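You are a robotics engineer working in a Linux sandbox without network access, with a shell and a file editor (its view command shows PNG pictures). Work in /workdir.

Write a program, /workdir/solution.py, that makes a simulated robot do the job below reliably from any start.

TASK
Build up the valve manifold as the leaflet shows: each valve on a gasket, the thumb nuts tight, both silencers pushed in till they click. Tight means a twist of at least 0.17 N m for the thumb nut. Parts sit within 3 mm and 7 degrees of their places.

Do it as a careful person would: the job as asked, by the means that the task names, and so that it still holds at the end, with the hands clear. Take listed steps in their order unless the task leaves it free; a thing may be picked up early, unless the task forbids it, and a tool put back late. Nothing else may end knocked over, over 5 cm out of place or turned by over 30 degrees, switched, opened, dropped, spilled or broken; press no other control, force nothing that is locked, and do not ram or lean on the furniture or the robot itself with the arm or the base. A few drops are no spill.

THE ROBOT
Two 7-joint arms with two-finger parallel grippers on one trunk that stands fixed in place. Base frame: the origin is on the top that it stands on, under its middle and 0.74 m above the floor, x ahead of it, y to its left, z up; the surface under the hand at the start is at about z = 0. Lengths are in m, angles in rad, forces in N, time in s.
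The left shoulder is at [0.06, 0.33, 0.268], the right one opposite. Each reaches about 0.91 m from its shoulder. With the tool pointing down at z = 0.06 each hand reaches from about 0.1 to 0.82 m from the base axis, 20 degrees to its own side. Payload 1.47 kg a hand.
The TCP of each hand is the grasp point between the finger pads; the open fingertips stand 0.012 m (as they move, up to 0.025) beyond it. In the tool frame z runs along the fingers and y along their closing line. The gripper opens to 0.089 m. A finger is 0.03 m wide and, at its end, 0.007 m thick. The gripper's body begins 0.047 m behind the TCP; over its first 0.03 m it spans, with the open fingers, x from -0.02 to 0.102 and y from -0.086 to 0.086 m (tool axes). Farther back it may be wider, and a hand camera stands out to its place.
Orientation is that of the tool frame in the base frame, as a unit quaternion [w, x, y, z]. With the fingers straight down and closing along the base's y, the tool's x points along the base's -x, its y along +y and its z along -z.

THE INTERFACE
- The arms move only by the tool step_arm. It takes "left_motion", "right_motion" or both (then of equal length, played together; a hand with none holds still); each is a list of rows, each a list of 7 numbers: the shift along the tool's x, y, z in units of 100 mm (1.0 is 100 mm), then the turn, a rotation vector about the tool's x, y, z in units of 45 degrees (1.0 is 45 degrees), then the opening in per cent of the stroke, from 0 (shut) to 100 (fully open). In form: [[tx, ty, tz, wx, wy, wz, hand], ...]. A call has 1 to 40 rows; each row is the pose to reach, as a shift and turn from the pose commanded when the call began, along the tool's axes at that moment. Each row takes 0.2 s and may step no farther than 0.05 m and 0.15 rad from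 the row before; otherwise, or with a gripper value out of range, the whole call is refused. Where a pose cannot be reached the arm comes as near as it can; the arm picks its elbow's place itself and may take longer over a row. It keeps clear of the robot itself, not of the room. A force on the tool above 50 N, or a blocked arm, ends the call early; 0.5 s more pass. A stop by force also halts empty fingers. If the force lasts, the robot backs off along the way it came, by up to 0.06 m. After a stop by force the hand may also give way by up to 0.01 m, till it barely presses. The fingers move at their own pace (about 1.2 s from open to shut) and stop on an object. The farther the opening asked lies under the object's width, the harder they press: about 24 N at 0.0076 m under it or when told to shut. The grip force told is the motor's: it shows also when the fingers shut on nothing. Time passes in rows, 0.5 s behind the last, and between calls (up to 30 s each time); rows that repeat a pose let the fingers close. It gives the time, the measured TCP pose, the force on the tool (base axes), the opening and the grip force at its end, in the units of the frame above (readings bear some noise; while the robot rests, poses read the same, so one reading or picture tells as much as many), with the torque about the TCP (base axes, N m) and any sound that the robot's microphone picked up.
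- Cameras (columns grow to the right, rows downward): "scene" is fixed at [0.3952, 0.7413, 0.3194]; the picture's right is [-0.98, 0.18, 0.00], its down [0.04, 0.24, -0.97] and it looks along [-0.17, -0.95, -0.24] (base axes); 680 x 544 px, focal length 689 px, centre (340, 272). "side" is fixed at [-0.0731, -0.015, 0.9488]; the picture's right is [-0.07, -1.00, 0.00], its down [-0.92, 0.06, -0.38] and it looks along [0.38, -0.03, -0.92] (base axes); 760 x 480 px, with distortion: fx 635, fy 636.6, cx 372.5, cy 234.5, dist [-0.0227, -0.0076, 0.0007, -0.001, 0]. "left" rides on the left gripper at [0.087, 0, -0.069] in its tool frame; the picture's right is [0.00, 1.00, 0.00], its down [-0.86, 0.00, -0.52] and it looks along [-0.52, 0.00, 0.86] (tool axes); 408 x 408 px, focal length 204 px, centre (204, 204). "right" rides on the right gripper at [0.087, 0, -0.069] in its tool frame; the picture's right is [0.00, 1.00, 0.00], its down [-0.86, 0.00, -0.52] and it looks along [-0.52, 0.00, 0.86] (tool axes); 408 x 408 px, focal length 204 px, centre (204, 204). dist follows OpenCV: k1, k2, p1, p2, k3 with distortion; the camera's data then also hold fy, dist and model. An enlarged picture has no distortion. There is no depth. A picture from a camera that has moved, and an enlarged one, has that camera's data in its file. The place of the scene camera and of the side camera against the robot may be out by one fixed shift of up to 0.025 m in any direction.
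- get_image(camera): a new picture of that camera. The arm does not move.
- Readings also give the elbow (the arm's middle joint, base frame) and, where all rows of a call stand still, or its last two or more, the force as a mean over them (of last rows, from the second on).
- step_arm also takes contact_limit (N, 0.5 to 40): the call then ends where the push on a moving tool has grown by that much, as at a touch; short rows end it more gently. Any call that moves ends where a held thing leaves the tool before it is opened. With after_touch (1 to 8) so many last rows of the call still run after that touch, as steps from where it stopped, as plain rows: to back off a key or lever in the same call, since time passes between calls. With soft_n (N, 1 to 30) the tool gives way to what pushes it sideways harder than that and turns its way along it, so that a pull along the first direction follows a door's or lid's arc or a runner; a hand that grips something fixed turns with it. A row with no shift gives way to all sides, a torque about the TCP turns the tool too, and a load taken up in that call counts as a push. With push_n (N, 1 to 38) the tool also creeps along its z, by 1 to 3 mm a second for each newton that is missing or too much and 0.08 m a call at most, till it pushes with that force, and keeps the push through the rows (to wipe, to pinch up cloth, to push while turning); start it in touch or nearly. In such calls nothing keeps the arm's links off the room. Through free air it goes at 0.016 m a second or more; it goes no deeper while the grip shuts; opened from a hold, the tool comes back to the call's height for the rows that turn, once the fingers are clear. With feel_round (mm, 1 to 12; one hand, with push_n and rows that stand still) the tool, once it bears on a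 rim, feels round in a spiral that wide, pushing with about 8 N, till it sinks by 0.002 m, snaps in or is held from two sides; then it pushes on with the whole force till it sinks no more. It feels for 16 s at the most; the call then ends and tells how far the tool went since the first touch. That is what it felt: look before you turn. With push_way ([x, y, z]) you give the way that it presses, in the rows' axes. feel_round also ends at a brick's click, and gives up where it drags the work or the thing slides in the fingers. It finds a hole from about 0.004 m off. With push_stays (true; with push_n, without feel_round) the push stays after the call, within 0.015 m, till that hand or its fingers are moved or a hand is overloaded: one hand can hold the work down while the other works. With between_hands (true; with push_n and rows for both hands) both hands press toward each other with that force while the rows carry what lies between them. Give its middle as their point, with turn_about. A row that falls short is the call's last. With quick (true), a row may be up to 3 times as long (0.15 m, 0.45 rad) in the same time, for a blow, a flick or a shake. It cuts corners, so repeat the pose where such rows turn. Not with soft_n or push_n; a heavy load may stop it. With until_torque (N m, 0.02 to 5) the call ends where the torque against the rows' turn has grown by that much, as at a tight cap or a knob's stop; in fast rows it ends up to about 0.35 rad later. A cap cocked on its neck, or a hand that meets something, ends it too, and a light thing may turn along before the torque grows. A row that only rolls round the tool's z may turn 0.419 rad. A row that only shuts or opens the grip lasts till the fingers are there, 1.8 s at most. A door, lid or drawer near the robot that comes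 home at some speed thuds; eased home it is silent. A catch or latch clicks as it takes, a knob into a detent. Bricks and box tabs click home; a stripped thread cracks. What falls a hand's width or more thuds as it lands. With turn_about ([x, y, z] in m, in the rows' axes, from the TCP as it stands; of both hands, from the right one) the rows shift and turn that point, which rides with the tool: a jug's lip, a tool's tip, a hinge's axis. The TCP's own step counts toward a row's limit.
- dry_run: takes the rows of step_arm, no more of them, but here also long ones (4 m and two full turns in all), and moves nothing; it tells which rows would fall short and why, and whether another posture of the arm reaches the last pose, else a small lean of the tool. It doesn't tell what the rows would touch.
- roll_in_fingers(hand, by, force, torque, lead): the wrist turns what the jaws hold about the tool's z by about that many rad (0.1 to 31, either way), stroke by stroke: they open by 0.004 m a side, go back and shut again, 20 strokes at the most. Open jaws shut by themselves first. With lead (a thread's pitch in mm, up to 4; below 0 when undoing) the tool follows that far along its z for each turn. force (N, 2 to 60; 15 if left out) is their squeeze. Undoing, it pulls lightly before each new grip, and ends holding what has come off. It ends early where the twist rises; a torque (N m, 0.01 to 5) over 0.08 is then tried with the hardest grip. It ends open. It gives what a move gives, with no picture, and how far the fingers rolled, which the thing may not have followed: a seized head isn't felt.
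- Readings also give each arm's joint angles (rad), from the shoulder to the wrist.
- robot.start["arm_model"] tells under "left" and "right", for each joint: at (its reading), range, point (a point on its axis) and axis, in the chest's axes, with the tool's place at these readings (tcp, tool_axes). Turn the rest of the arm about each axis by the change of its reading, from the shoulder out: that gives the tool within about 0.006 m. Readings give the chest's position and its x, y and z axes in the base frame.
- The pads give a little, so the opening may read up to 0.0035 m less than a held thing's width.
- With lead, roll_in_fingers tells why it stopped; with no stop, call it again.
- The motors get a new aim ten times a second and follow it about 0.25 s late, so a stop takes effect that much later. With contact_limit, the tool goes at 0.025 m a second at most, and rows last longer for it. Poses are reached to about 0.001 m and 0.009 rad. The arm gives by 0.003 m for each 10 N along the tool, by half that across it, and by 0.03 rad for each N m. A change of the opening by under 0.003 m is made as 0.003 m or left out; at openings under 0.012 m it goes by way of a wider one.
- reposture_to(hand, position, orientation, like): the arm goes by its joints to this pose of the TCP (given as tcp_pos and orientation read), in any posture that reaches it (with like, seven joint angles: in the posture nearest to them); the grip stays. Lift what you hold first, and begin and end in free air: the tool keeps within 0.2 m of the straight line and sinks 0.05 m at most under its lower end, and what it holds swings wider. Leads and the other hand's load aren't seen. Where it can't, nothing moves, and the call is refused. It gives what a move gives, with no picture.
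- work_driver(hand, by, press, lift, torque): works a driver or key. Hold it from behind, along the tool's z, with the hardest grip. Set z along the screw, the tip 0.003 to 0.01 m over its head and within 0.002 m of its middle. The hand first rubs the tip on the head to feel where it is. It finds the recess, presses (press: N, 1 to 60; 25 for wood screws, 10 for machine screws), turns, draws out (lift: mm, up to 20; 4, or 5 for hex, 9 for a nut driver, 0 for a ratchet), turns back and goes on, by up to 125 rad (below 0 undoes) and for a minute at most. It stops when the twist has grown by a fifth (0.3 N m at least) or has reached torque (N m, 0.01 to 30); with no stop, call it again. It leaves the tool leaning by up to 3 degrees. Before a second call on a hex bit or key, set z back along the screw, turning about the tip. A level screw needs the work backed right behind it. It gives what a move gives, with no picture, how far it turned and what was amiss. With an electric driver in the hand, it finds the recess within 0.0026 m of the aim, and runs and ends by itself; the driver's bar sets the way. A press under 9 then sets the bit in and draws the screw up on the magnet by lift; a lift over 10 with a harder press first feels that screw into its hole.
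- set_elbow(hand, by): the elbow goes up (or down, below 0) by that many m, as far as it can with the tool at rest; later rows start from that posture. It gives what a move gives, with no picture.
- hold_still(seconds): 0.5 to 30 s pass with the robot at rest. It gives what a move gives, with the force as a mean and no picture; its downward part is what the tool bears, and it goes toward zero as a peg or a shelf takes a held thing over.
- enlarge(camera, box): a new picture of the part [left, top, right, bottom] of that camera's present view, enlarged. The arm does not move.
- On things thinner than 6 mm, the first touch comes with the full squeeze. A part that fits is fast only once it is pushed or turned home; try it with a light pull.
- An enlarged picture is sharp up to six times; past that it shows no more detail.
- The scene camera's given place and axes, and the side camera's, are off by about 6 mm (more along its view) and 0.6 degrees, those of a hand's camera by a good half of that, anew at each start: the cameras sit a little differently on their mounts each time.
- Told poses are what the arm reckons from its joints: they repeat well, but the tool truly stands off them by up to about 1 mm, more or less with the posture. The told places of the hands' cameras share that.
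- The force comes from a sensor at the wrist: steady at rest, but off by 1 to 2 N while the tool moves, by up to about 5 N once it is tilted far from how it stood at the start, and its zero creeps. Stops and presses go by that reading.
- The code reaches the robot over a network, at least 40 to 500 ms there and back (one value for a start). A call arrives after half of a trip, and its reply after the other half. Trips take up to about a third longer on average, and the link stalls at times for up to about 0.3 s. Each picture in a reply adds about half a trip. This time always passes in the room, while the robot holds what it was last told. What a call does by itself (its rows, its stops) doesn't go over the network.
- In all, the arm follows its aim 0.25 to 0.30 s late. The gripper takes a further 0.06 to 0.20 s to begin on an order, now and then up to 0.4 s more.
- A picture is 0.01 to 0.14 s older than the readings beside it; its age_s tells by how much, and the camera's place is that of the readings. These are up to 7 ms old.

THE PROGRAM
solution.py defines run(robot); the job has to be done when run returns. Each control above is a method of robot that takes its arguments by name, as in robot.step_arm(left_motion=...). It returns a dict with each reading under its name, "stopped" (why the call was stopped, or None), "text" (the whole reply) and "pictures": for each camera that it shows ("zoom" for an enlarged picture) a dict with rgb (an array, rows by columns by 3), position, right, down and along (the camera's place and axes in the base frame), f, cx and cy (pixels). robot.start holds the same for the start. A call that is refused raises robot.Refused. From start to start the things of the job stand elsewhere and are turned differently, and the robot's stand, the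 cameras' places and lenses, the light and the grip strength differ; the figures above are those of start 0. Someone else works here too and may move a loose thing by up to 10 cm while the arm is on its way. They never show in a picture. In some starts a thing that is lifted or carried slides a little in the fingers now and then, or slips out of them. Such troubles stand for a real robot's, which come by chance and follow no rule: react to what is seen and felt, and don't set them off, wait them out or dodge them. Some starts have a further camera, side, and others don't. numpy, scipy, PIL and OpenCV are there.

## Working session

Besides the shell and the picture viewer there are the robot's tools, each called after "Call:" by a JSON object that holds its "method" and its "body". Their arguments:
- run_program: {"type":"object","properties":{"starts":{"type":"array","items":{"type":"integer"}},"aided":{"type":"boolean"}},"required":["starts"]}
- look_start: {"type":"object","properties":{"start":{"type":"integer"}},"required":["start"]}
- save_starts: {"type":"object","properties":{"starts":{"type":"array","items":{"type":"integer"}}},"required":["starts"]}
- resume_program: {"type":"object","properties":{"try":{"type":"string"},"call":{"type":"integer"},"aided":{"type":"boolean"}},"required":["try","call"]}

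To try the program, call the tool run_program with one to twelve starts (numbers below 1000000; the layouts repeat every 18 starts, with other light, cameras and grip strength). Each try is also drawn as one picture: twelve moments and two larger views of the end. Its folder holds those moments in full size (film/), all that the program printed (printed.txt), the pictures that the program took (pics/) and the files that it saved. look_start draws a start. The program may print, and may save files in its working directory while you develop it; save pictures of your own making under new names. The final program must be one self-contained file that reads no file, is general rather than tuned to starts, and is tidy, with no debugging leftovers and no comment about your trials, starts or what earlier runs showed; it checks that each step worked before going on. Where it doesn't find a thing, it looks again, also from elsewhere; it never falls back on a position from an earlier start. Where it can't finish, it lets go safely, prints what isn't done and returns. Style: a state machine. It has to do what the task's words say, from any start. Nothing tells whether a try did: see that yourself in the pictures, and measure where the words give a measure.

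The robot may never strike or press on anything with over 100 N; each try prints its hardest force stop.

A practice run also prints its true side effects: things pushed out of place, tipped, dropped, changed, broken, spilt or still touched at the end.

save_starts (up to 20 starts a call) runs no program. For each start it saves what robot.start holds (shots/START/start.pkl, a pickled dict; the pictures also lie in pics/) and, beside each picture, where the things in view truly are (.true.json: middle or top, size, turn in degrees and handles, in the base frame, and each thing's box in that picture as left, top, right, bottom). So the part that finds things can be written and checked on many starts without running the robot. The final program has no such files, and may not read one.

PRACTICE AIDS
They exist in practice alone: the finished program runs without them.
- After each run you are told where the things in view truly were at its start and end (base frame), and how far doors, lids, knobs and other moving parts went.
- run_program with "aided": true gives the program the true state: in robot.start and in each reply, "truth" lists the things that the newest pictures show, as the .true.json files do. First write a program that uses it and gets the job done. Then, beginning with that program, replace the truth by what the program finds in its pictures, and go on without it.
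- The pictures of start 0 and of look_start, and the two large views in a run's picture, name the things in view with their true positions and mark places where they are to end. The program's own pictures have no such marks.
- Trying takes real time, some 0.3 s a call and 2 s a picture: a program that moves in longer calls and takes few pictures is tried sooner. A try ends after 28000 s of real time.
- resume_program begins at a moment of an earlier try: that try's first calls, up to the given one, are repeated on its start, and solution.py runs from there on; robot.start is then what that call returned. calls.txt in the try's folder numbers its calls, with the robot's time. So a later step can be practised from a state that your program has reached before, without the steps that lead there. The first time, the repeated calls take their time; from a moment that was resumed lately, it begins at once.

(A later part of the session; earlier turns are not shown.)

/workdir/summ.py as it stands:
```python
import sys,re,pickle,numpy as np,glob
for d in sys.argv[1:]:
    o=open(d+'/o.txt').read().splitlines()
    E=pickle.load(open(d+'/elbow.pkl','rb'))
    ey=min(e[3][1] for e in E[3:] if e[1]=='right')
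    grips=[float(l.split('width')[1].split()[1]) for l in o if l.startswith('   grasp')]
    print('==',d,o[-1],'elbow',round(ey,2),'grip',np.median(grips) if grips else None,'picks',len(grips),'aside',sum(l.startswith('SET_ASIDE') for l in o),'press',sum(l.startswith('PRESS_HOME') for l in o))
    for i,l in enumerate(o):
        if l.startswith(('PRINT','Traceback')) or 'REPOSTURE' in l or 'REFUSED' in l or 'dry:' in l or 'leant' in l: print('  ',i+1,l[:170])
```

Call:
{"method": "run_program", "body": {"starts": [108,109,110,111,112,113,114,115,116]}}

```text
start 108: the program ran to its end; ended at 1344 s after 809 calls; force stops 0; side effects: none; picture: runs/035_start108/film.png
truly, at the start (base frame, m): valve gasket middle [0.268, 0.276, 0.019], turned -90.0 degrees; solenoid valve middle [0.367, 0.168, 0.019], turned -90.0 degrees; valve gasket middle [0.268, 0.222, 0.019], turned -90.0 degrees; solenoid valve middle [0.367, 0.276, 0.019], turned -90.0 degrees; valve gasket middle [0.268, 0.168, 0.019], turned -90.0 degrees; solenoid valve middle [0.367, 0.222, 0.019], turned -90.0 degrees; thumb nut middle [0.261, -0.252, 0.013], turned 91.0 degrees; thumb nut middle [0.287, -0.29, 0.013], turned -3.0 degrees; thumb nut middle [0.263, -0.36, 0.013], turned 91.0 degrees; silencer middle [0.331, -0.275, 0.033], turned 91.0 degrees; silencer middle [0.332, -0.335, 0.033], turned 91.0 degrees; leaflet middle [0.538, -0.04, 0.133], turned -90.0 degrees; yellow parts tray middle [0.297, -0.306, 0.011], turned -89.0 degrees; valve manifold middle [0.303, -0.04, 0.038], turned -90.0 degrees; grey valve tray middle [0.323, 0.222, 0.009], turned -90.0 degrees
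truly, at the end (base frame, m): valve gasket middle [0.303, -0.09, 0.034], turned -90.0 degrees; solenoid valve middle [0.315, 0.011, 0.05], turned -90.0 degrees; valve gasket middle [0.304, -0.04, 0.034], turned -90.0 degrees; solenoid valve middle [0.315, -0.04, 0.05], turned -90.0 degrees; valve gasket middle [0.303, 0.01, 0.035], turned -90.0 degrees; solenoid valve middle [0.314, -0.09, 0.05], turned -90.0 degrees; thumb nut middle [0.303, -0.04, 0.072], turned 108.0 degrees; thumb nut middle [0.303, 0.01, 0.072], turned 10.0 degrees; thumb nut middle [0.303, -0.09, 0.072], turned 120.0 degrees; silencer middle [0.303, 0.064, 0.044], turned 139.0 degrees; silencer middle [0.303, -0.144, 0.044], turned 135.0 degrees; orange t-shirt middle [0.302, 0.491, 0.04], its own corners (two of the hem, then the upper outer ends) [[0.346, 0.432, 0.006], [0.298, 0.468, 0.005], [0.308, 0.59, 0.005], [0.385, 0.452, 0.005]], the middle of its top edge [0.295, 0.516, 0.061], 17% lying open; blue t-shirt middle [0.302, -0.569, 0.04], its own corners (two of the hem, then the upper outer ends) [[0.347, -0.628, 0.006], [0.298, -0.592, 0.005], [0.309, -0.47, 0.005], [0.385, -0.608, 0.005]], the middle of its top edge [0.295, -0.544, 0.061], 17% lying open; shirt basket middle [0.3, 0.495, 0.025], turned -90.0 degrees; shirt basket middle [0.3, -0.565, 0.025], turned -90.0 degrees; yellow parts tray middle [0.297, -0.306, 0.011], turned -89.0 degrees
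CARRY: the right hand was stopped: stopped in row 2 (right hand): the held thing left the tool; the commanded pose is now the measured one
The manifold is built.

start 109: the program ran to its end; ended at 1442 s after 808 calls; force stops 0; side effects: none; picture: runs/035_start109/film.png
truly, at the start (base frame, m): valve gasket middle [0.266, 0.177, 0.019], turned -90.0 degrees; solenoid valve middle [0.366, 0.07, 0.019], turned -90.0 degrees; valve gasket middle [0.267, 0.123, 0.019], turned -90.0 degrees; solenoid valve middle [0.365, 0.178, 0.019], turned -90.0 degrees; valve gasket middle [0.267, 0.069, 0.019], turned -90.0 degrees; solenoid valve middle [0.366, 0.124, 0.019], turned -90.0 degrees; thumb nut middle [0.264, -0.347, 0.013], turned 93.0 degrees; thumb nut middle [0.276, -0.392, 0.013], turned 51.0 degrees; thumb nut middle [0.269, -0.455, 0.013], turned 93.0 degrees; silencer middle [0.319, -0.351, 0.013], turned -148.0 degrees; silencer middle [0.338, -0.428, 0.033], turned 93.0 degrees; leaflet middle [0.538, -0.14, 0.133], turned -90.0 degrees; valve manifold middle [0.303, -0.14, 0.038], turned -90.0 degrees; blue t-shirt middle [0.302, -0.669, 0.04], its own corners (two of the hem, then the upper outer ends) [[0.346, -0.728, 0.006], [0.298, -0.692, 0.005], [0.309, -0.57, 0.005], [0.385, -0.708, 0.005]], the middle of its top edge [0.295, -0.644, 0.061], 17% lying open; shirt basket middle [0.3, -0.665, 0.025], turned -90.0 degrees; grey valve tray middle [0.322, 0.124, 0.009], turned -90.0 degrees
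truly, at the end (base frame, m): valve gasket middle [0.303, -0.19, 0.034], turned -92.0 degrees; solenoid valve middle [0.314, -0.09, 0.05], turned -90.0 degrees; valve gasket middle [0.303, -0.14, 0.034], turned -90.0 degrees; solenoid valve middle [0.314, -0.14, 0.05], turned -90.0 degrees; valve gasket middle [0.303, -0.09, 0.034], turned -90.0 degrees; solenoid valve middle [0.315, -0.191, 0.05], turned -91.0 degrees; thumb nut middle [0.303, -0.19, 0.072], turned 126.0 degrees; thumb nut middle [0.303, -0.14, 0.072], turned 72.0 degrees; thumb nut middle [0.303, -0.09, 0.072], turned 160.0 degrees; silencer middle [0.303, -0.244, 0.044], turned -29.0 degrees; silencer middle [0.303, -0.036, 0.044], turned 155.0 degrees; orange t-shirt middle [0.302, 0.391, 0.04], its own corners (two of the hem, then the upper outer ends) [[0.346, 0.332, 0.006], [0.298, 0.368, 0.005], [0.309, 0.49, 0.005], [0.385, 0.352, 0.005]], the middle of its top edge [0.295, 0.416, 0.061], 17% lying open; shirt basket middle [0.3, 0.395, 0.025], turned -90.0 degrees; yellow parts tray middle [0.302, -0.4, 0.011], turned -87.0 degrees; blue t-shirt middle [0.302, -0.669, 0.04], its own corners (two of the hem, then the upper outer ends) [[0.346, -0.728, 0.006], [0.298, -0.692, 0.005], [0.309, -0.57, 0.005], [0.385, -0.708, 0.005]], the middle of its top edge [0.295, -0.644, 0.061], 17% lying open; shirt basket middle [0.3, -0.665, 0.025], turned -90.0 degrees
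The manifold is built.

start 110: the program ran to its end; ended at 1168 s after 804 calls; force stops 0; side effects: none; picture: runs/035_start110/film.png
truly, at the start (base frame, m): valve gasket middle [0.268, 0.376, 0.019], turned -90.0 degrees; solenoid valve middle [0.367, 0.268, 0.019], turned -90.0 degrees; valve gasket middle [0.268, 0.322, 0.019], turned -90.0 degrees; solenoid valve middle [0.367, 0.376, 0.019], turned -90.0 degrees; valve gasket middle [0.268, 0.268, 0.019], turned -90.0 degrees; solenoid valve middle [0.367, 0.322, 0.019], turned -90.0 degrees; thumb nut middle [0.278, -0.146, 0.013], turned 162.0 degrees; thumb nut middle [0.254, -0.195, 0.013], turned 161.0 degrees; thumb nut middle [0.33, -0.257, 0.013], turned -64.0 degrees; silencer middle [0.354, -0.159, 0.013], turned -96.0 degrees; silencer middle [0.327, -0.208, 0.013], turned 15.0 degrees; leaflet middle [0.538, 0.06, 0.133], turned -90.0 degrees; grey valve tray middle [0.323, 0.322, 0.009], turned -90.0 degrees; valve manifold middle [0.303, 0.06, 0.038], turned -90.0 degrees; yellow parts tray middle [0.303, -0.202, 0.011], turned -90.0 degrees; orange t-shirt middle [0.302, 0.591, 0.04], its own corners (two of the hem, then the upper outer ends) [[0.346, 0.532, 0.006], [0.298, 0.568, 0.005], [0.309, 0.69, 0.005], [0.385, 0.552, 0.005]], the middle of its top edge [0.295, 0.616, 0.061], 17% lying open
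truly, at the end (base frame, m): valve gasket middle [0.303, 0.06, 0.034], turned -90.0 degrees; solenoid valve middle [0.315, 0.11, 0.05], turned -90.0 degrees; valve gasket middle [0.303, 0.01, 0.034], turned -89.0 degrees; solenoid valve middle [0.314, 0.059, 0.05], turned -90.0 degrees; valve gasket middle [0.303, 0.11, 0.034], turned -90.0 degrees; solenoid valve middle [0.313, 0.01, 0.05], turned -89.0 degrees; thumb nut middle [0.303, 0.11, 0.072], turned 159.0 degrees; thumb nut middle [0.303, 0.01, 0.072], turned -154.0 degrees; thumb nut middle [0.303, 0.06, 0.072], turned -88.0 degrees; silencer middle [0.303, 0.164, 0.044], turned -20.0 degrees; silencer middle [0.303, -0.044, 0.044], turned -20.0 degrees; blue t-shirt middle [0.302, -0.469, 0.04], its own corners (two of the hem, then the upper outer ends) [[0.346, -0.528, 0.006], [0.298, -0.492, 0.005], [0.309, -0.37, 0.005], [0.385, -0.508, 0.005]], the middle of its top edge [0.295, -0.444, 0.061], 17% lying open; shirt basket middle [0.3, -0.465, 0.025], turned -90.0 degrees; orange t-shirt middle [0.302, 0.591, 0.04], its own corners (two of the hem, then the upper outer ends) [[0.346, 0.532, 0.006], [0.298, 0.568, 0.005], [0.309, 0.69, 0.005], [0.385, 0.552, 0.005]], the middle of its top edge [0.295, 0.616, 0.061], 17% lying open; grey valve tray middle [0.323, 0.322, 0.009], turned -90.0 degrees; shirt basket middle [0.3, 0.595, 0.025], turned -90.0 degrees
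The manifold is built.

start 111: the program ran to its end; ended at 1270 s after 863 calls; force stops 0; side effects: none; picture: runs/035_start111/film.png
truly, at the start (base frame, m): valve gasket middle [0.201, 0.313, 0.019], turned -85.0 degrees; solenoid valve middle [0.309, 0.213, 0.019], turned -85.0 degrees; valve gasket middle [0.206, 0.259, 0.019], turned -85.0 degrees; solenoid valve middle [0.3, 0.321, 0.019], turned -85.0 degrees; valve gasket middle [0.21, 0.205, 0.019], turned -85.0 degrees; solenoid valve middle [0.304, 0.267, 0.019], turned -85.0 degrees; thumb nut middle [0.247, -0.201, 0.013], turned -31.0 degrees; thumb nut middle [0.219, -0.247, 0.013], turned 89.0 degrees; thumb nut middle [0.231, -0.294, 0.013], turned 116.0 degrees; silencer middle [0.263, -0.243, 0.013], turned 105.0 degrees; silencer middle [0.3, -0.263, 0.013], turned 116.0 degrees; leaflet middle [0.488, 0.01, 0.133], turned -90.0 degrees; valve manifold middle [0.253, 0.01, 0.038], turned -90.0 degrees; grey valve tray middle [0.261, 0.263, 0.009], turned -85.0 degrees; yellow parts tray middle [0.254, -0.248, 0.011], turned -91.0 degrees
truly, at the end (base frame, m): valve gasket middle [0.253, -0.04, 0.034], turned -90.0 degrees; solenoid valve middle [0.265, 0.06, 0.05], turned -90.0 degrees; valve gasket middle [0.253, 0.009, 0.034], turned -90.0 degrees; solenoid valve middle [0.264, 0.009, 0.05], turned -90.0 degrees; valve gasket middle [0.254, 0.06, 0.034], turned -90.0 degrees; solenoid valve middle [0.265, -0.04, 0.05], turned -90.0 degrees; thumb nut middle [0.253, -0.04, 0.072], turned 46.0 degrees; thumb nut middle [0.253, 0.06, 0.072], turned 94.0 degrees; thumb nut middle [0.253, 0.01, 0.072], turned 147.0 degrees; silencer middle [0.253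, 0.114, 0.044], turned 112.0 degrees; silencer middle [0.253, -0.094, 0.044], turned 7.0 degrees; blue t-shirt middle [0.252, -0.519, 0.04], its own corners (two of the hem, then the upper outer ends) [[0.296, -0.578, 0.006], [0.248, -0.542, 0.005], [0.259, -0.42, 0.005], [0.335, -0.558, 0.005]], the middle of its top edge [0.245, -0.494, 0.061], 17% lying open; orange t-shirt middle [0.252, 0.541, 0.04], its own corners (two of the hem, then the upper outer ends) [[0.296, 0.482, 0.006], [0.248, 0.518, 0.005], [0.259, 0.64, 0.005], [0.335, 0.502, 0.005]], the middle of its top edge [0.245, 0.566, 0.061], 17% lying open; shirt basket middle [0.25, -0.515, 0.025], turned -90.0 degrees; shirt basket middle [0.25, 0.545, 0.025], turned -90.0 degrees; folded blue t-shirt middle [0.503, -0.483, 0.031], turned -89.0 degrees
The manifold is built.

start 112: the program ran to its end; ended at 1314 s after 809 calls; force stops 0; side effects: none; picture: runs/035_start112/film.png
truly, at the start (base frame, m): valve gasket middle [0.268, 0.276, 0.019], turned -90.0 degrees; solenoid valve middle [0.367, 0.168, 0.019], turned -90.0 degrees; valve gasket middle [0.268, 0.222, 0.019], turned -90.0 degrees; solenoid valve middle [0.367, 0.276, 0.019], turned -90.0 degrees; valve gasket middle [0.268, 0.168, 0.019], turned -90.0 degrees; solenoid valve middle [0.367, 0.222, 0.019], turned -90.0 degrees; thumb nut middle [0.286, -0.248, 0.013], turned -142.0 degrees; thumb nut middle [0.268, -0.302, 0.013], turned 90.0 degrees; thumb nut middle [0.268, -0.356, 0.013], turned 90.0 degrees; silencer middle [0.338, -0.272, 0.033], turned 90.0 degrees; silencer middle [0.338, -0.332, 0.033], turned 90.0 degrees; leaflet middle [0.543, -0.042, 0.133], turned -91.0 degrees;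 valve manifold middle [0.303, -0.04, 0.038], turned -90.0 degrees; yellow parts tray middle [0.303, -0.302, 0.011], turned -90.0 degrees; grey valve tray middle [0.323, 0.222, 0.009], turned -90.0 degrees; folded blue t-shirt middle [0.553, -0.533, 0.031], turned -89.0 degrees
truly, at the end (base frame, m): valve gasket middle [0.302, -0.09, 0.034], turned -91.0 degrees; solenoid valve middle [0.314, 0.011, 0.05], turned -88.0 degrees; valve gasket middle [0.303, -0.041, 0.034], turned -90.0 degrees; solenoid valve middle [0.314, -0.041, 0.05], turned -90.0 degrees; valve gasket middle [0.303, 0.011, 0.034], turned -88.0 degrees; solenoid valve middle [0.313, -0.089, 0.05], turned -89.0 degrees; thumb nut middle [0.303, 0.01, 0.072], turned -137.0 degrees; thumb nut middle [0.303, -0.09, 0.072], turned 113.0 degrees; thumb nut middle [0.303, -0.04, 0.072], turned -38.0 degrees; silencer middle [0.303, 0.064, 0.044], turned 142.0 degrees; silencer middle [0.303, -0.144, 0.044], turned 141.0 degrees; orange t-shirt middle [0.302, 0.491, 0.04], its own corners (two of the hem, then the upper outer ends) [[0.346, 0.432, 0.006], [0.298, 0.468, 0.005], [0.308, 0.59, 0.005], [0.385, 0.452, 0.005]], the middle of its top edge [0.295, 0.516, 0.061], 17% lying open; shirt basket middle [0.3, 0.495, 0.025], turned -90.0 degrees; blue t-shirt middle [0.302, -0.569, 0.04], its own corners (two of the hem, then the upper outer ends) [[0.347, -0.628, 0.006], [0.298, -0.592, 0.005], [0.309, -0.47, 0.005], [0.385, -0.608, 0.005]], the middle of its top edge [0.295, -0.544, 0.061], 17% lying open; shirt basket middle [0.3, -0.565, 0.025], turned -90.0 degrees; yellow parts tray middle [0.303, -0.302, 0.011], turned -90.0 degrees
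PICK: the thumb nut didn't come up in the fingers
The manifold is built.

start 113: the program ran to its end; ended at 1603 s after 886 calls; force stops 0; side effects: none; picture: runs/035_start113/film.png
truly, at the start (base frame, m): valve gasket middle [0.258, 0.322, 0.019], turned -91.0 degrees; solenoid valve middle [0.355, 0.212, 0.019], turned -91.0 degrees; valve gasket middle [0.257, 0.268, 0.019], turned -91.0 degrees; solenoid valve middle [0.357, 0.32, 0.019], turned -91.0 degrees; valve gasket middle [0.256, 0.214, 0.019], turned -91.0 degrees; solenoid valve middle [0.356, 0.266, 0.019], turned -91.0 degrees; thumb nut middle [0.255, -0.2, 0.013], turned 93.0 degrees; thumb nut middle [0.258, -0.254, 0.013], turned 93.0 degrees; thumb nut middle [0.335, -0.301, 0.013], turned -5.0 degrees; silencer middle [0.294, -0.284, 0.013], turned 120.0 degrees; silencer middle [0.316, -0.195, 0.013], turned 51.0 degrees; leaflet middle [0.545, 0.027, 0.133], turned -92.0 degrees; grey valve tray middle [0.312, 0.267, 0.009], turned -91.0 degrees; valve manifold middle [0.303, 0.01, 0.038], turned -90.0 degrees; yellow parts tray middle [0.293, -0.252, 0.011], turned -87.0 degrees; orange t-shirt middle [0.301, 0.541, 0.04], its own corners (two of the hem, then the upper outer ends) [[0.346, 0.482, 0.006], [0.298, 0.518, 0.005], [0.308, 0.64, 0.005], [0.385, 0.502, 0.005]], the middle of its top edge [0.295, 0.566, 0.061], 17% lying open
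truly, at the end (base frame, m): valve gasket middle [0.303, -0.04, 0.034], turned -89.0 degrees; solenoid valve middle [0.313, 0.06, 0.05], turned -90.0 degrees; valve gasket middle [0.303, 0.01, 0.034], turned -90.0 degrees; solenoid valve middle [0.314, 0.01, 0.05], turned -90.0 degrees; valve gasket middle [0.302, 0.06, 0.034], turned -89.0 degrees; solenoid valve middle [0.315, -0.04, 0.05], turned -90.0 degrees; thumb nut middle [0.303, 0.06, 0.072], turned 98.0 degrees; thumb nut middle [0.303, 0.01, 0.072], turned 148.0 degrees; thumb nut middle [0.303, -0.04, 0.072], turned 80.0 degrees; silencer middle [0.303, 0.114, 0.044], turned 102.0 degrees; silencer middle [0.303, -0.094, 0.044], turned -16.0 degrees; blue t-shirt middle [0.302, -0.519, 0.04], its own corners (two of the hem, then the upper outer ends) [[0.347, -0.578, 0.006], [0.298, -0.542, 0.005], [0.309, -0.42, 0.005], [0.385, -0.558, 0.005]], the middle of its top edge [0.295, -0.494, 0.061], 17% lying open; orange t-shirt middle [0.301, 0.541, 0.04], its own corners (two of the hem, then the upper outer ends) [[0.346, 0.482, 0.006], [0.298, 0.518, 0.005], [0.308, 0.64, 0.005], [0.385, 0.502, 0.005]], the middle of its top edge [0.295, 0.566, 0.061], 17% lying open; shirt basket middle [0.3, -0.515, 0.025], turned -90.0 degrees; shirt basket middle [0.3, 0.545, 0.025], turned -90.0 degrees; grey valve tray middle [0.312, 0.267, 0.009], turned -91.0 degrees
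PICK: the fingers didn't close on the silencer
SET_ASIDE: the right hand was stopped: stopped (right hand): the held thing left the tool; the commanded pose is now the measured one
The manifold is built.

start 114: the program ran to its end; ended at 1293 s after 828 calls; force stops 0; side effects: none; picture: runs/035_start114/film.png
truly, at the start (base frame, m): valve gasket middle [0.262, 0.338, 0.019], turned -94.0 degrees; solenoid valve middle [0.354, 0.224, 0.019], turned -94.0 degrees; valve gasket middle [0.259, 0.284, 0.019], turned -94.0 degrees; solenoid valve middle [0.361, 0.332, 0.019], turned -94.0 degrees; valve gasket middle [0.255, 0.23, 0.019], turned -94.0 degrees; solenoid valve middle [0.357, 0.278, 0.019], turned -94.0 degrees; thumb nut middle [0.268, -0.198, 0.013], turned 90.0 degrees; thumb nut middle [0.268, -0.252, 0.013], turned 90.0 degrees; thumb nut middle [0.268, -0.306, 0.013], turned 90.0 degrees; silencer middle [0.319, -0.204, 0.013], turned 12.0 degrees; silencer middle [0.335, -0.244, 0.013], turned 170.0 degrees; leaflet middle [0.538, 0.01, 0.133], turned -90.0 degrees; yellow parts tray middle [0.303, -0.252, 0.011], turned -90.0 degrees; grey valve tray middle [0.314, 0.281, 0.009], turned -94.0 degrees; valve manifold middle [0.303, 0.01, 0.038], turned -90.0 degrees; folded blue t-shirt middle [0.553, -0.483, 0.031], turned -89.0 degrees
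truly, at the end (base frame, m): valve gasket middle [0.303, -0.039, 0.034], turned -88.0 degrees; solenoid valve middle [0.314, 0.06, 0.05], turned -90.0 degrees; valve gasket middle [0.303, 0.01, 0.035], turned -90.0 degrees; solenoid valve middle [0.314, 0.01, 0.05], turned -90.0 degrees; valve gasket middle [0.303, 0.06, 0.034], turned -90.0 degrees; solenoid valve middle [0.313, -0.04, 0.05], turned -89.0 degrees; thumb nut middle [0.303, 0.06, 0.072], turned 129.0 degrees; thumb nut middle [0.303, 0.01, 0.072], turned 112.0 degrees; thumb nut middle [0.303, -0.04, 0.072], turned 127.0 degrees; silencer middle [0.303, 0.114, 0.044], turned 59.0 degrees; silencer middle [0.303, -0.094, 0.044], turned -21.0 degrees; blue t-shirt middle [0.302, -0.519, 0.04], its own corners (two of the hem, then the upper outer ends) [[0.347, -0.578, 0.006], [0.298, -0.542, 0.005], [0.309, -0.42, 0.005], [0.385, -0.558, 0.005]], the middle of its top edge [0.295, -0.494, 0.061], 17% lying open; orange t-shirt middle [0.301, 0.541, 0.04], its own corners (two of the hem, then the upper outer ends) [[0.346, 0.482, 0.006], [0.298, 0.518, 0.005], [0.308, 0.64, 0.005], [0.385, 0.502, 0.005]], the middle of its top edge [0.295, 0.566, 0.061], 17% lying open; shirt basket middle [0.3, -0.515, 0.025], turned -90.0 degrees; shirt basket middle [0.3, 0.545, 0.025], turned -90.0 degrees; grey valve tray middle [0.314, 0.281, 0.009], turned -94.0 degrees
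The manifold is built.

start 115: the program ran to its end; ended at 1175 s after 820 calls; force stops 0; side effects: none; picture: runs/035_start115/film.png
truly, at the start (base frame, m): valve gasket middle [0.268, 0.276, 0.019], turned -90.0 degrees; solenoid valve middle [0.367, 0.168, 0.019], turned -90.0 degrees; valve gasket middle [0.268, 0.222, 0.019], turned -90.0 degrees; solenoid valve middle [0.367, 0.276, 0.019], turned -90.0 degrees; valve gasket middle [0.268, 0.168, 0.019], turned -90.0 degrees; solenoid valve middle [0.367, 0.222, 0.019], turned -90.0 degrees; thumb nut middle [0.256, -0.259, 0.013], turned 54.0 degrees; thumb nut middle [0.268, -0.302, 0.013], turned 90.0 degrees; thumb nut middle [0.268, -0.356, 0.013], turned 90.0 degrees; silencer middle [0.306, -0.259, 0.013], turned 114.0 degrees; silencer middle [0.328, -0.301, 0.013], turned 159.0 degrees; leaflet middle [0.538, -0.04, 0.133], turned -90.0 degrees; yellow parts tray middle [0.303, -0.302, 0.011], turned -90.0 degrees; valve manifold middle [0.303, -0.04, 0.038], turned -90.0 degrees; grey valve tray middle [0.323, 0.222, 0.009], turned -90.0 degrees
truly, at the end (base frame, m): valve gasket middle [0.303, -0.09, 0.034], turned -90.0 degrees; solenoid valve middle [0.315, 0.01, 0.05], turned -90.0 degrees; valve gasket middle [0.303, -0.04, 0.034], turned -90.0 degrees; solenoid valve middle [0.315, -0.041, 0.05], turned -90.0 degrees; valve gasket middle [0.303, 0.01, 0.034], turned -90.0 degrees; solenoid valve middle [0.314, -0.09, 0.05], turned -90.0 degrees; thumb nut middle [0.303, -0.09, 0.072], turned 69.0 degrees; thumb nut middle [0.303, -0.04, 0.072], turned 135.0 degrees; thumb nut middle [0.303, 0.01, 0.072], turned 149.0 degrees; silencer middle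 [0.303, 0.064, 0.044], turned 88.0 degrees; silencer middle [0.303, -0.144, 0.044], turned -61.0 degrees; orange t-shirt middle [0.302, 0.491, 0.04], its own corners (two of the hem, then the upper outer ends) [[0.346, 0.432, 0.006], [0.298, 0.468, 0.005], [0.308, 0.59, 0.005], [0.385, 0.452, 0.005]], the middle of its top edge [0.295, 0.516, 0.061], 17% lying open; blue t-shirt middle [0.302, -0.569, 0.04], its own corners (two of the hem, then the upper outer ends) [[0.347, -0.628, 0.006], [0.298, -0.592, 0.005], [0.309, -0.47, 0.005], [0.385, -0.608, 0.005]], the middle of its top edge [0.295, -0.544, 0.061], 17% lying open; shirt basket middle [0.3, 0.495, 0.025], turned -90.0 degrees; shirt basket middle [0.3, -0.565, 0.025], turned -90.0 degrees; yellow parts tray middle [0.303, -0.302, 0.011], turned -90.0 degrees
The manifold is built.

start 116: the program ran to its end; ended at 1325 s after 782 calls; force stops 0; side effects: none; picture: runs/035_start116/film.png
truly, at the start (base frame, m): valve gasket middle [0.204, 0.271, 0.019], turned -88.0 degrees; solenoid valve middle [0.306, 0.166, 0.019], turned -88.0 degrees; valve gasket middle [0.206, 0.217, 0.019], turned -88.0 degrees; solenoid valve middle [0.303, 0.274, 0.019], turned -88.0 degrees; valve gasket middle [0.208, 0.163, 0.019], turned -88.0 degrees; solenoid valve middle [0.305, 0.22, 0.019], turned -88.0 degrees; thumb nut middle [0.218, -0.259, 0.013], turned 95.0 degrees; thumb nut middle [0.223, -0.313, 0.013], turned 95.0 degrees; thumb nut middle [0.287, -0.313, 0.013], turned -76.0 degrees; silencer middle [0.29, -0.276, 0.033], turned 95.0 degrees; silencer middle [0.272, -0.366, 0.013], turned -122.0 degrees; leaflet middle [0.489, -0.059, 0.133], turned -90.0 degrees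; grey valve tray middle [0.261, 0.219, 0.009], turned -88.0 degrees; folded blue t-shirt middle [0.503, -0.533, 0.031], turned -89.0 degrees; valve manifold middle [0.253, -0.04, 0.038], turned -90.0 degrees; folded blue t-shirt middle [0.511, -0.528, 0.01], turned -91.0 degrees
truly, at the end (base frame, m): valve gasket middle [0.253, -0.09, 0.034], turned -91.0 degrees; solenoid valve middle [0.263, 0.009, 0.05], turned -90.0 degrees; valve gasket middle [0.252, -0.04, 0.034], turned -89.0 degrees; solenoid valve middle [0.264, -0.04, 0.05], turned -89.0 degrees; valve gasket middle [0.253, 0.01, 0.034], turned -90.0 degrees; solenoid valve middle [0.264, -0.09, 0.05], turned -90.0 degrees; thumb nut middle [0.253, -0.04, 0.072], turned -61.0 degrees; thumb nut middle [0.253, -0.09, 0.072], turned 167.0 degrees; thumb nut middle [0.253, 0.01, 0.072], turned 32.0 degrees; silencer middle [0.253, 0.064, 0.044], turned 139.0 degrees; silencer middle [0.253, -0.144, 0.044], turned -13.0 degrees; orange t-shirt middle [0.252, 0.491, 0.04], its own corners (two of the hem, then the upper outer ends) [[0.296, 0.432, 0.006], [0.248, 0.468, 0.005], [0.259, 0.59, 0.005], [0.335, 0.452, 0.005]], the middle of its top edge [0.245, 0.516, 0.061], 17% lying open; blue t-shirt middle [0.252, -0.569, 0.04], its own corners (two of the hem, then the upper outer ends) [[0.296, -0.628, 0.006], [0.248, -0.592, 0.005], [0.259, -0.47, 0.005], [0.335, -0.608, 0.005]], the middle of its top edge [0.245, -0.544, 0.061], 17% lying open; shirt basket middle [0.25, 0.495, 0.025], turned -90.0 degrees; shirt basket middle [0.25, -0.565, 0.025], turned -90.0 degrees; yellow parts tray middle [0.258, -0.31, 0.011], turned -85.0 degrees
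The manifold is built.
```

```bash
cd /workdir && python summ.py runs/035_start* | cut -c1-200; grep -n -A8 "^TIGHTEN" runs/029_start48/o.txt | grep -vE "truth" | cut -c1-200 | head -40
```

```text
== runs/035_start108 END 1344.3 998.0415918827057 elbow -0.47 grip 28.0 picks 12 aside 0 press 2
   129 PRINT CARRY: the right hand was stopped: stopped in row 2 (right hand): the held thing left the tool; the commanded pose is now the measured one
   288 PRINT The manifold is built.
== runs/035_start109 END 1441.8 956.5540754795074 elbow -0.41 grip 28.1 picks 12 aside 1 press 2
   280 PRINT The manifold is built.
== runs/035_start110 END 1167.8 866.9948780536652 elbow -0.39 grip 26.9 picks 12 aside 1 press 2
   232    REFUSED reposture_to it found no way there; nothing moved
   233    REFUSED reposture_to it found no way there; nothing moved
   284 PRINT The manifold is built.
== runs/035_start111 END 1269.6 969.8779602050781 elbow -0.44 grip 27.9 picks 13 aside 2 press 2
   257    REFUSED reposture_to it found no way there; nothing moved
   279    REFUSED reposture_to it found no way there; nothing moved
   295 PRINT The manifold is built.
== runs/035_start112 END 1314.4 962.7329778671265 elbow -0.51 grip 27.9 picks 11 aside 0 press 2
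   157 PRINT PICK: the thumb nut didn't come up in the fingers
   285 PRINT The manifold is built.
== runs/035_start113 END 1603.3 1029.1525738239288 elbow -0.39 grip 27.9 picks 13 aside 2 press 2
   226 PRINT PICK: the fingers didn't close on the silencer
   242    #728 REPOSTURE [ 0.47 -0.58  0.    2.85 -0.2   1.01 -0.81] [0.295, -0.506, -0.012, 2.794, 0.024, 1.061, 0.094] [0.2858, -0.2588, 0.1262] stopped (right hand): the held
   243 PRINT SET_ASIDE: the right hand was stopped: stopped (right hand): the held thing left the tool; the commanded pose is now the measured one
   258      dry: l short: row 1 (row 1: the arm would meet the other arm; short by 0.092 m and 0.0 rad; another posture of the arm reaches the last
   309 PRINT The manifold is built.
== runs/035_start114 END 1292.9 899.9078023433685 elbow -0.45 grip 27.9 picks 13 aside 2 press 2
   292 PRINT The manifold is built.
== runs/035_start115 END 1175.0 881.9704139232635 elbow -0.46 grip 28.0 picks 13 aside 2 press 2
   286 PRINT The manifold is built.
== runs/035_start116 END 1324.8 990.5355479717255 elbow -0.45 grip 27.9 picks 11 aside 0 press 2
   164    REFUSED reposture_to it found no way there; nothing moved
   274 PRINT The manifold is built.
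273:TIGHTEN #626 1023s cpu 73 thumb nut on station 1
274-   #631 1031s {'until_torque': 0.175} 8 | row 2: TORQUE | [303.3 -90.   97.4] F [0.6, -0.5, -0.1] T [0.07, -0.01, -0.14] w 0.024 23.5 q7 -2.018
275-   #636 1038s {'until_torque': 0.175} 8 | row 2: TORQUE | [301.9 -89.6  97.1] F [-1.1, -1.3, -0.1] T [0.19, 0.01, -0.11] w 0.024 23.2 q7 -2.276
276-   #641 1045s {'until_torque': 0.175} 8 | row 3: TORQUE | [302.9 -89.6  97. ] F [1.3, -0.6, -0.1] T [0.05, 0.06, -0.05] w 0.024 23.8 q7 -1.927
277-CHECK #643 1048s cpu 73 thumb nut on station 1
279-   fit check v96 share 0.84 moved [-0.15 -0.19  1.    0.49 -0.67 -0.  ] at [302.87 -89.76  66.07] up [0.01 0.01 1.  ]
280-NEXT_STEP #649 1053s cpu 74 thumb nut on station 2
281-FIND #649 1053s cpu 74 thumb nut on station 2
--
310:TIGHTEN #730 1215s cpu 82 thumb nut on station 2
311-   #735 1223s {'until_torque': 0.175} 8 | row 3: TORQUE | [ 302.8 -139.4   96.5] F [0.1, -1.1, -0.1] T [0.16, -0.04, -0.1] w 0.024 23.8 q7 -1.634
312-   #740 1230s {'until_torque': 0.175} 8 | row 3: TORQUE | [ 302.8 -139.7   97.6] F [-0.6, -0.5, -0.2] T [0.09, -0.03, -0.01] w 0.024 24.5 q7 -1.932
313-   #745 1237s {'until_torque': 0.175} 8 | row 2: TORQUE | [ 302.6 -139.6   97.4] F [-0.9, -1.0, 0.4] T [0.11, -0.03, -0.17] w 0.024 23.9 q7 -2.073
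314-CHECK #747 1240s cpu 82 thumb nut on station 2
316-   fit check v104 share 0.83 moved [-0.1   0.08 -0.01  0.45 -0.31  0.  ] at [ 302.95 -139.48   65.08] up [0.01 0.01 1.  ]
317-NEXT_STEP #753 1244s cpu 83 thumb nut on station 3
318-FIND #753 1244s cpu 83 thumb nut on station 3
--
347:TIGHTEN #834 1404s cpu 89 thumb nut on station 3
348-   #839 1412s {'until_torque': 0.175} 8 | row 3: TORQUE | [ 303.3 -189.7   96.5] F [-0.8, -0.5, -0.3] T [0.11, -0.06, -0.18] w 0.024 23.8 q7 -0.681
349-   #844 1420s {'until_torque': 0.175} 8 | row 3: TORQUE | [ 303.2 -189.7   96.8] F [-0.7, -0.2, -0.4] T [0.09, -0.06, -0.09] w 0.024 23.8 q7 -1.976
350-   #849 1427s {'until_torque': 0.175} 8 | row 2: TORQUE | [ 303.4 -189.9   96.7] F [0.4, -1.0, -0.4] T [0.11, -0.03, -0.17] w 0.024 23.9 q7 -2.079
351-CHECK #851 1429s cpu 89 thumb nut on station 3
353-   fit check v112 share 0.92 moved [-0.07  0.1   0.68 -0.57 -0.24 -0.  ] at [ 303.   -189.47   65.78] up [ 0.   -0.01  1.  ]
354-NEXT_STEP #857 1434s cpu 90 thumb nut on station 1
355-CHECK #857 1434s cpu 90 thumb nut on station 1
```

```bash
cd /workdir && ls && wc -l src/*.py && cat stub.py && cat resume.sh && ls runs | tail -20
```

```text
__pycache__
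armk.py
ba.py
cal0.pkl
collect.py
corr.pkl
dev.py
drops.py
ds.py
e1.py
ed.py
elb.py
exp1.py
exp_drop.py
farset.pkl
geo.py
harness.py
kin.py
later
layouts.txt
ld.py
mkset.py
mkstudy.py
mont.py
oddposes.pkl
oddposes_old.pkl
pics
resume.sh
runs
shares.py
shots
show.py
solution.py
src
src_v1
src_v2
src_v3
src_v4
start0
stub.py
stub_drop.py
studyset.pkl
summ.py
t1.py
t_41.py
t_bias.py
t_far.py
t_fit.py
t_fl.py
t_loc.py
t_loc2.py
t_mf.py
t_moved.py
t_near.py
t_near2.py
t_nut.py
t_plan.py
t_port.py
t_rep.py
t_shape.py
t_shove.py
t_sl.py
t_spot.py
t_study.py
t_survey.py
t_survey2.py
t_track.py
v
v_drop.py
v_far.py
viewfit.py
  561 src/a_core.py
   79 src/b_manifold.py
  379 src/c_parts.py
  230 src/d_room.py
  530 src/e_job.py
 1779 total
exec(open('/workdir/harness.py').read())
def run(robot): main(robot)
#!/bin/bash
# usage: resume.sh RUN CALL [number of steps to finish]
cat > /workdir/solution.py <<EOT
exec(open('/workdir/harness.py').read())
def tweak(job,w):
    job.steps=job.steps[:${3:-99}]
def run(robot): main(robot,resume=('$1',$2),tweak=tweak)
EOT
029_start43
029_start45
029_start46
029_start47
029_start48
029_start50
030_start43
031_start43
032_start43
033_start41
034_start50
035_start108
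035_start109
035_start110
035_start111
035_start112
035_start113
035_start114
035_start115
035_start116
```

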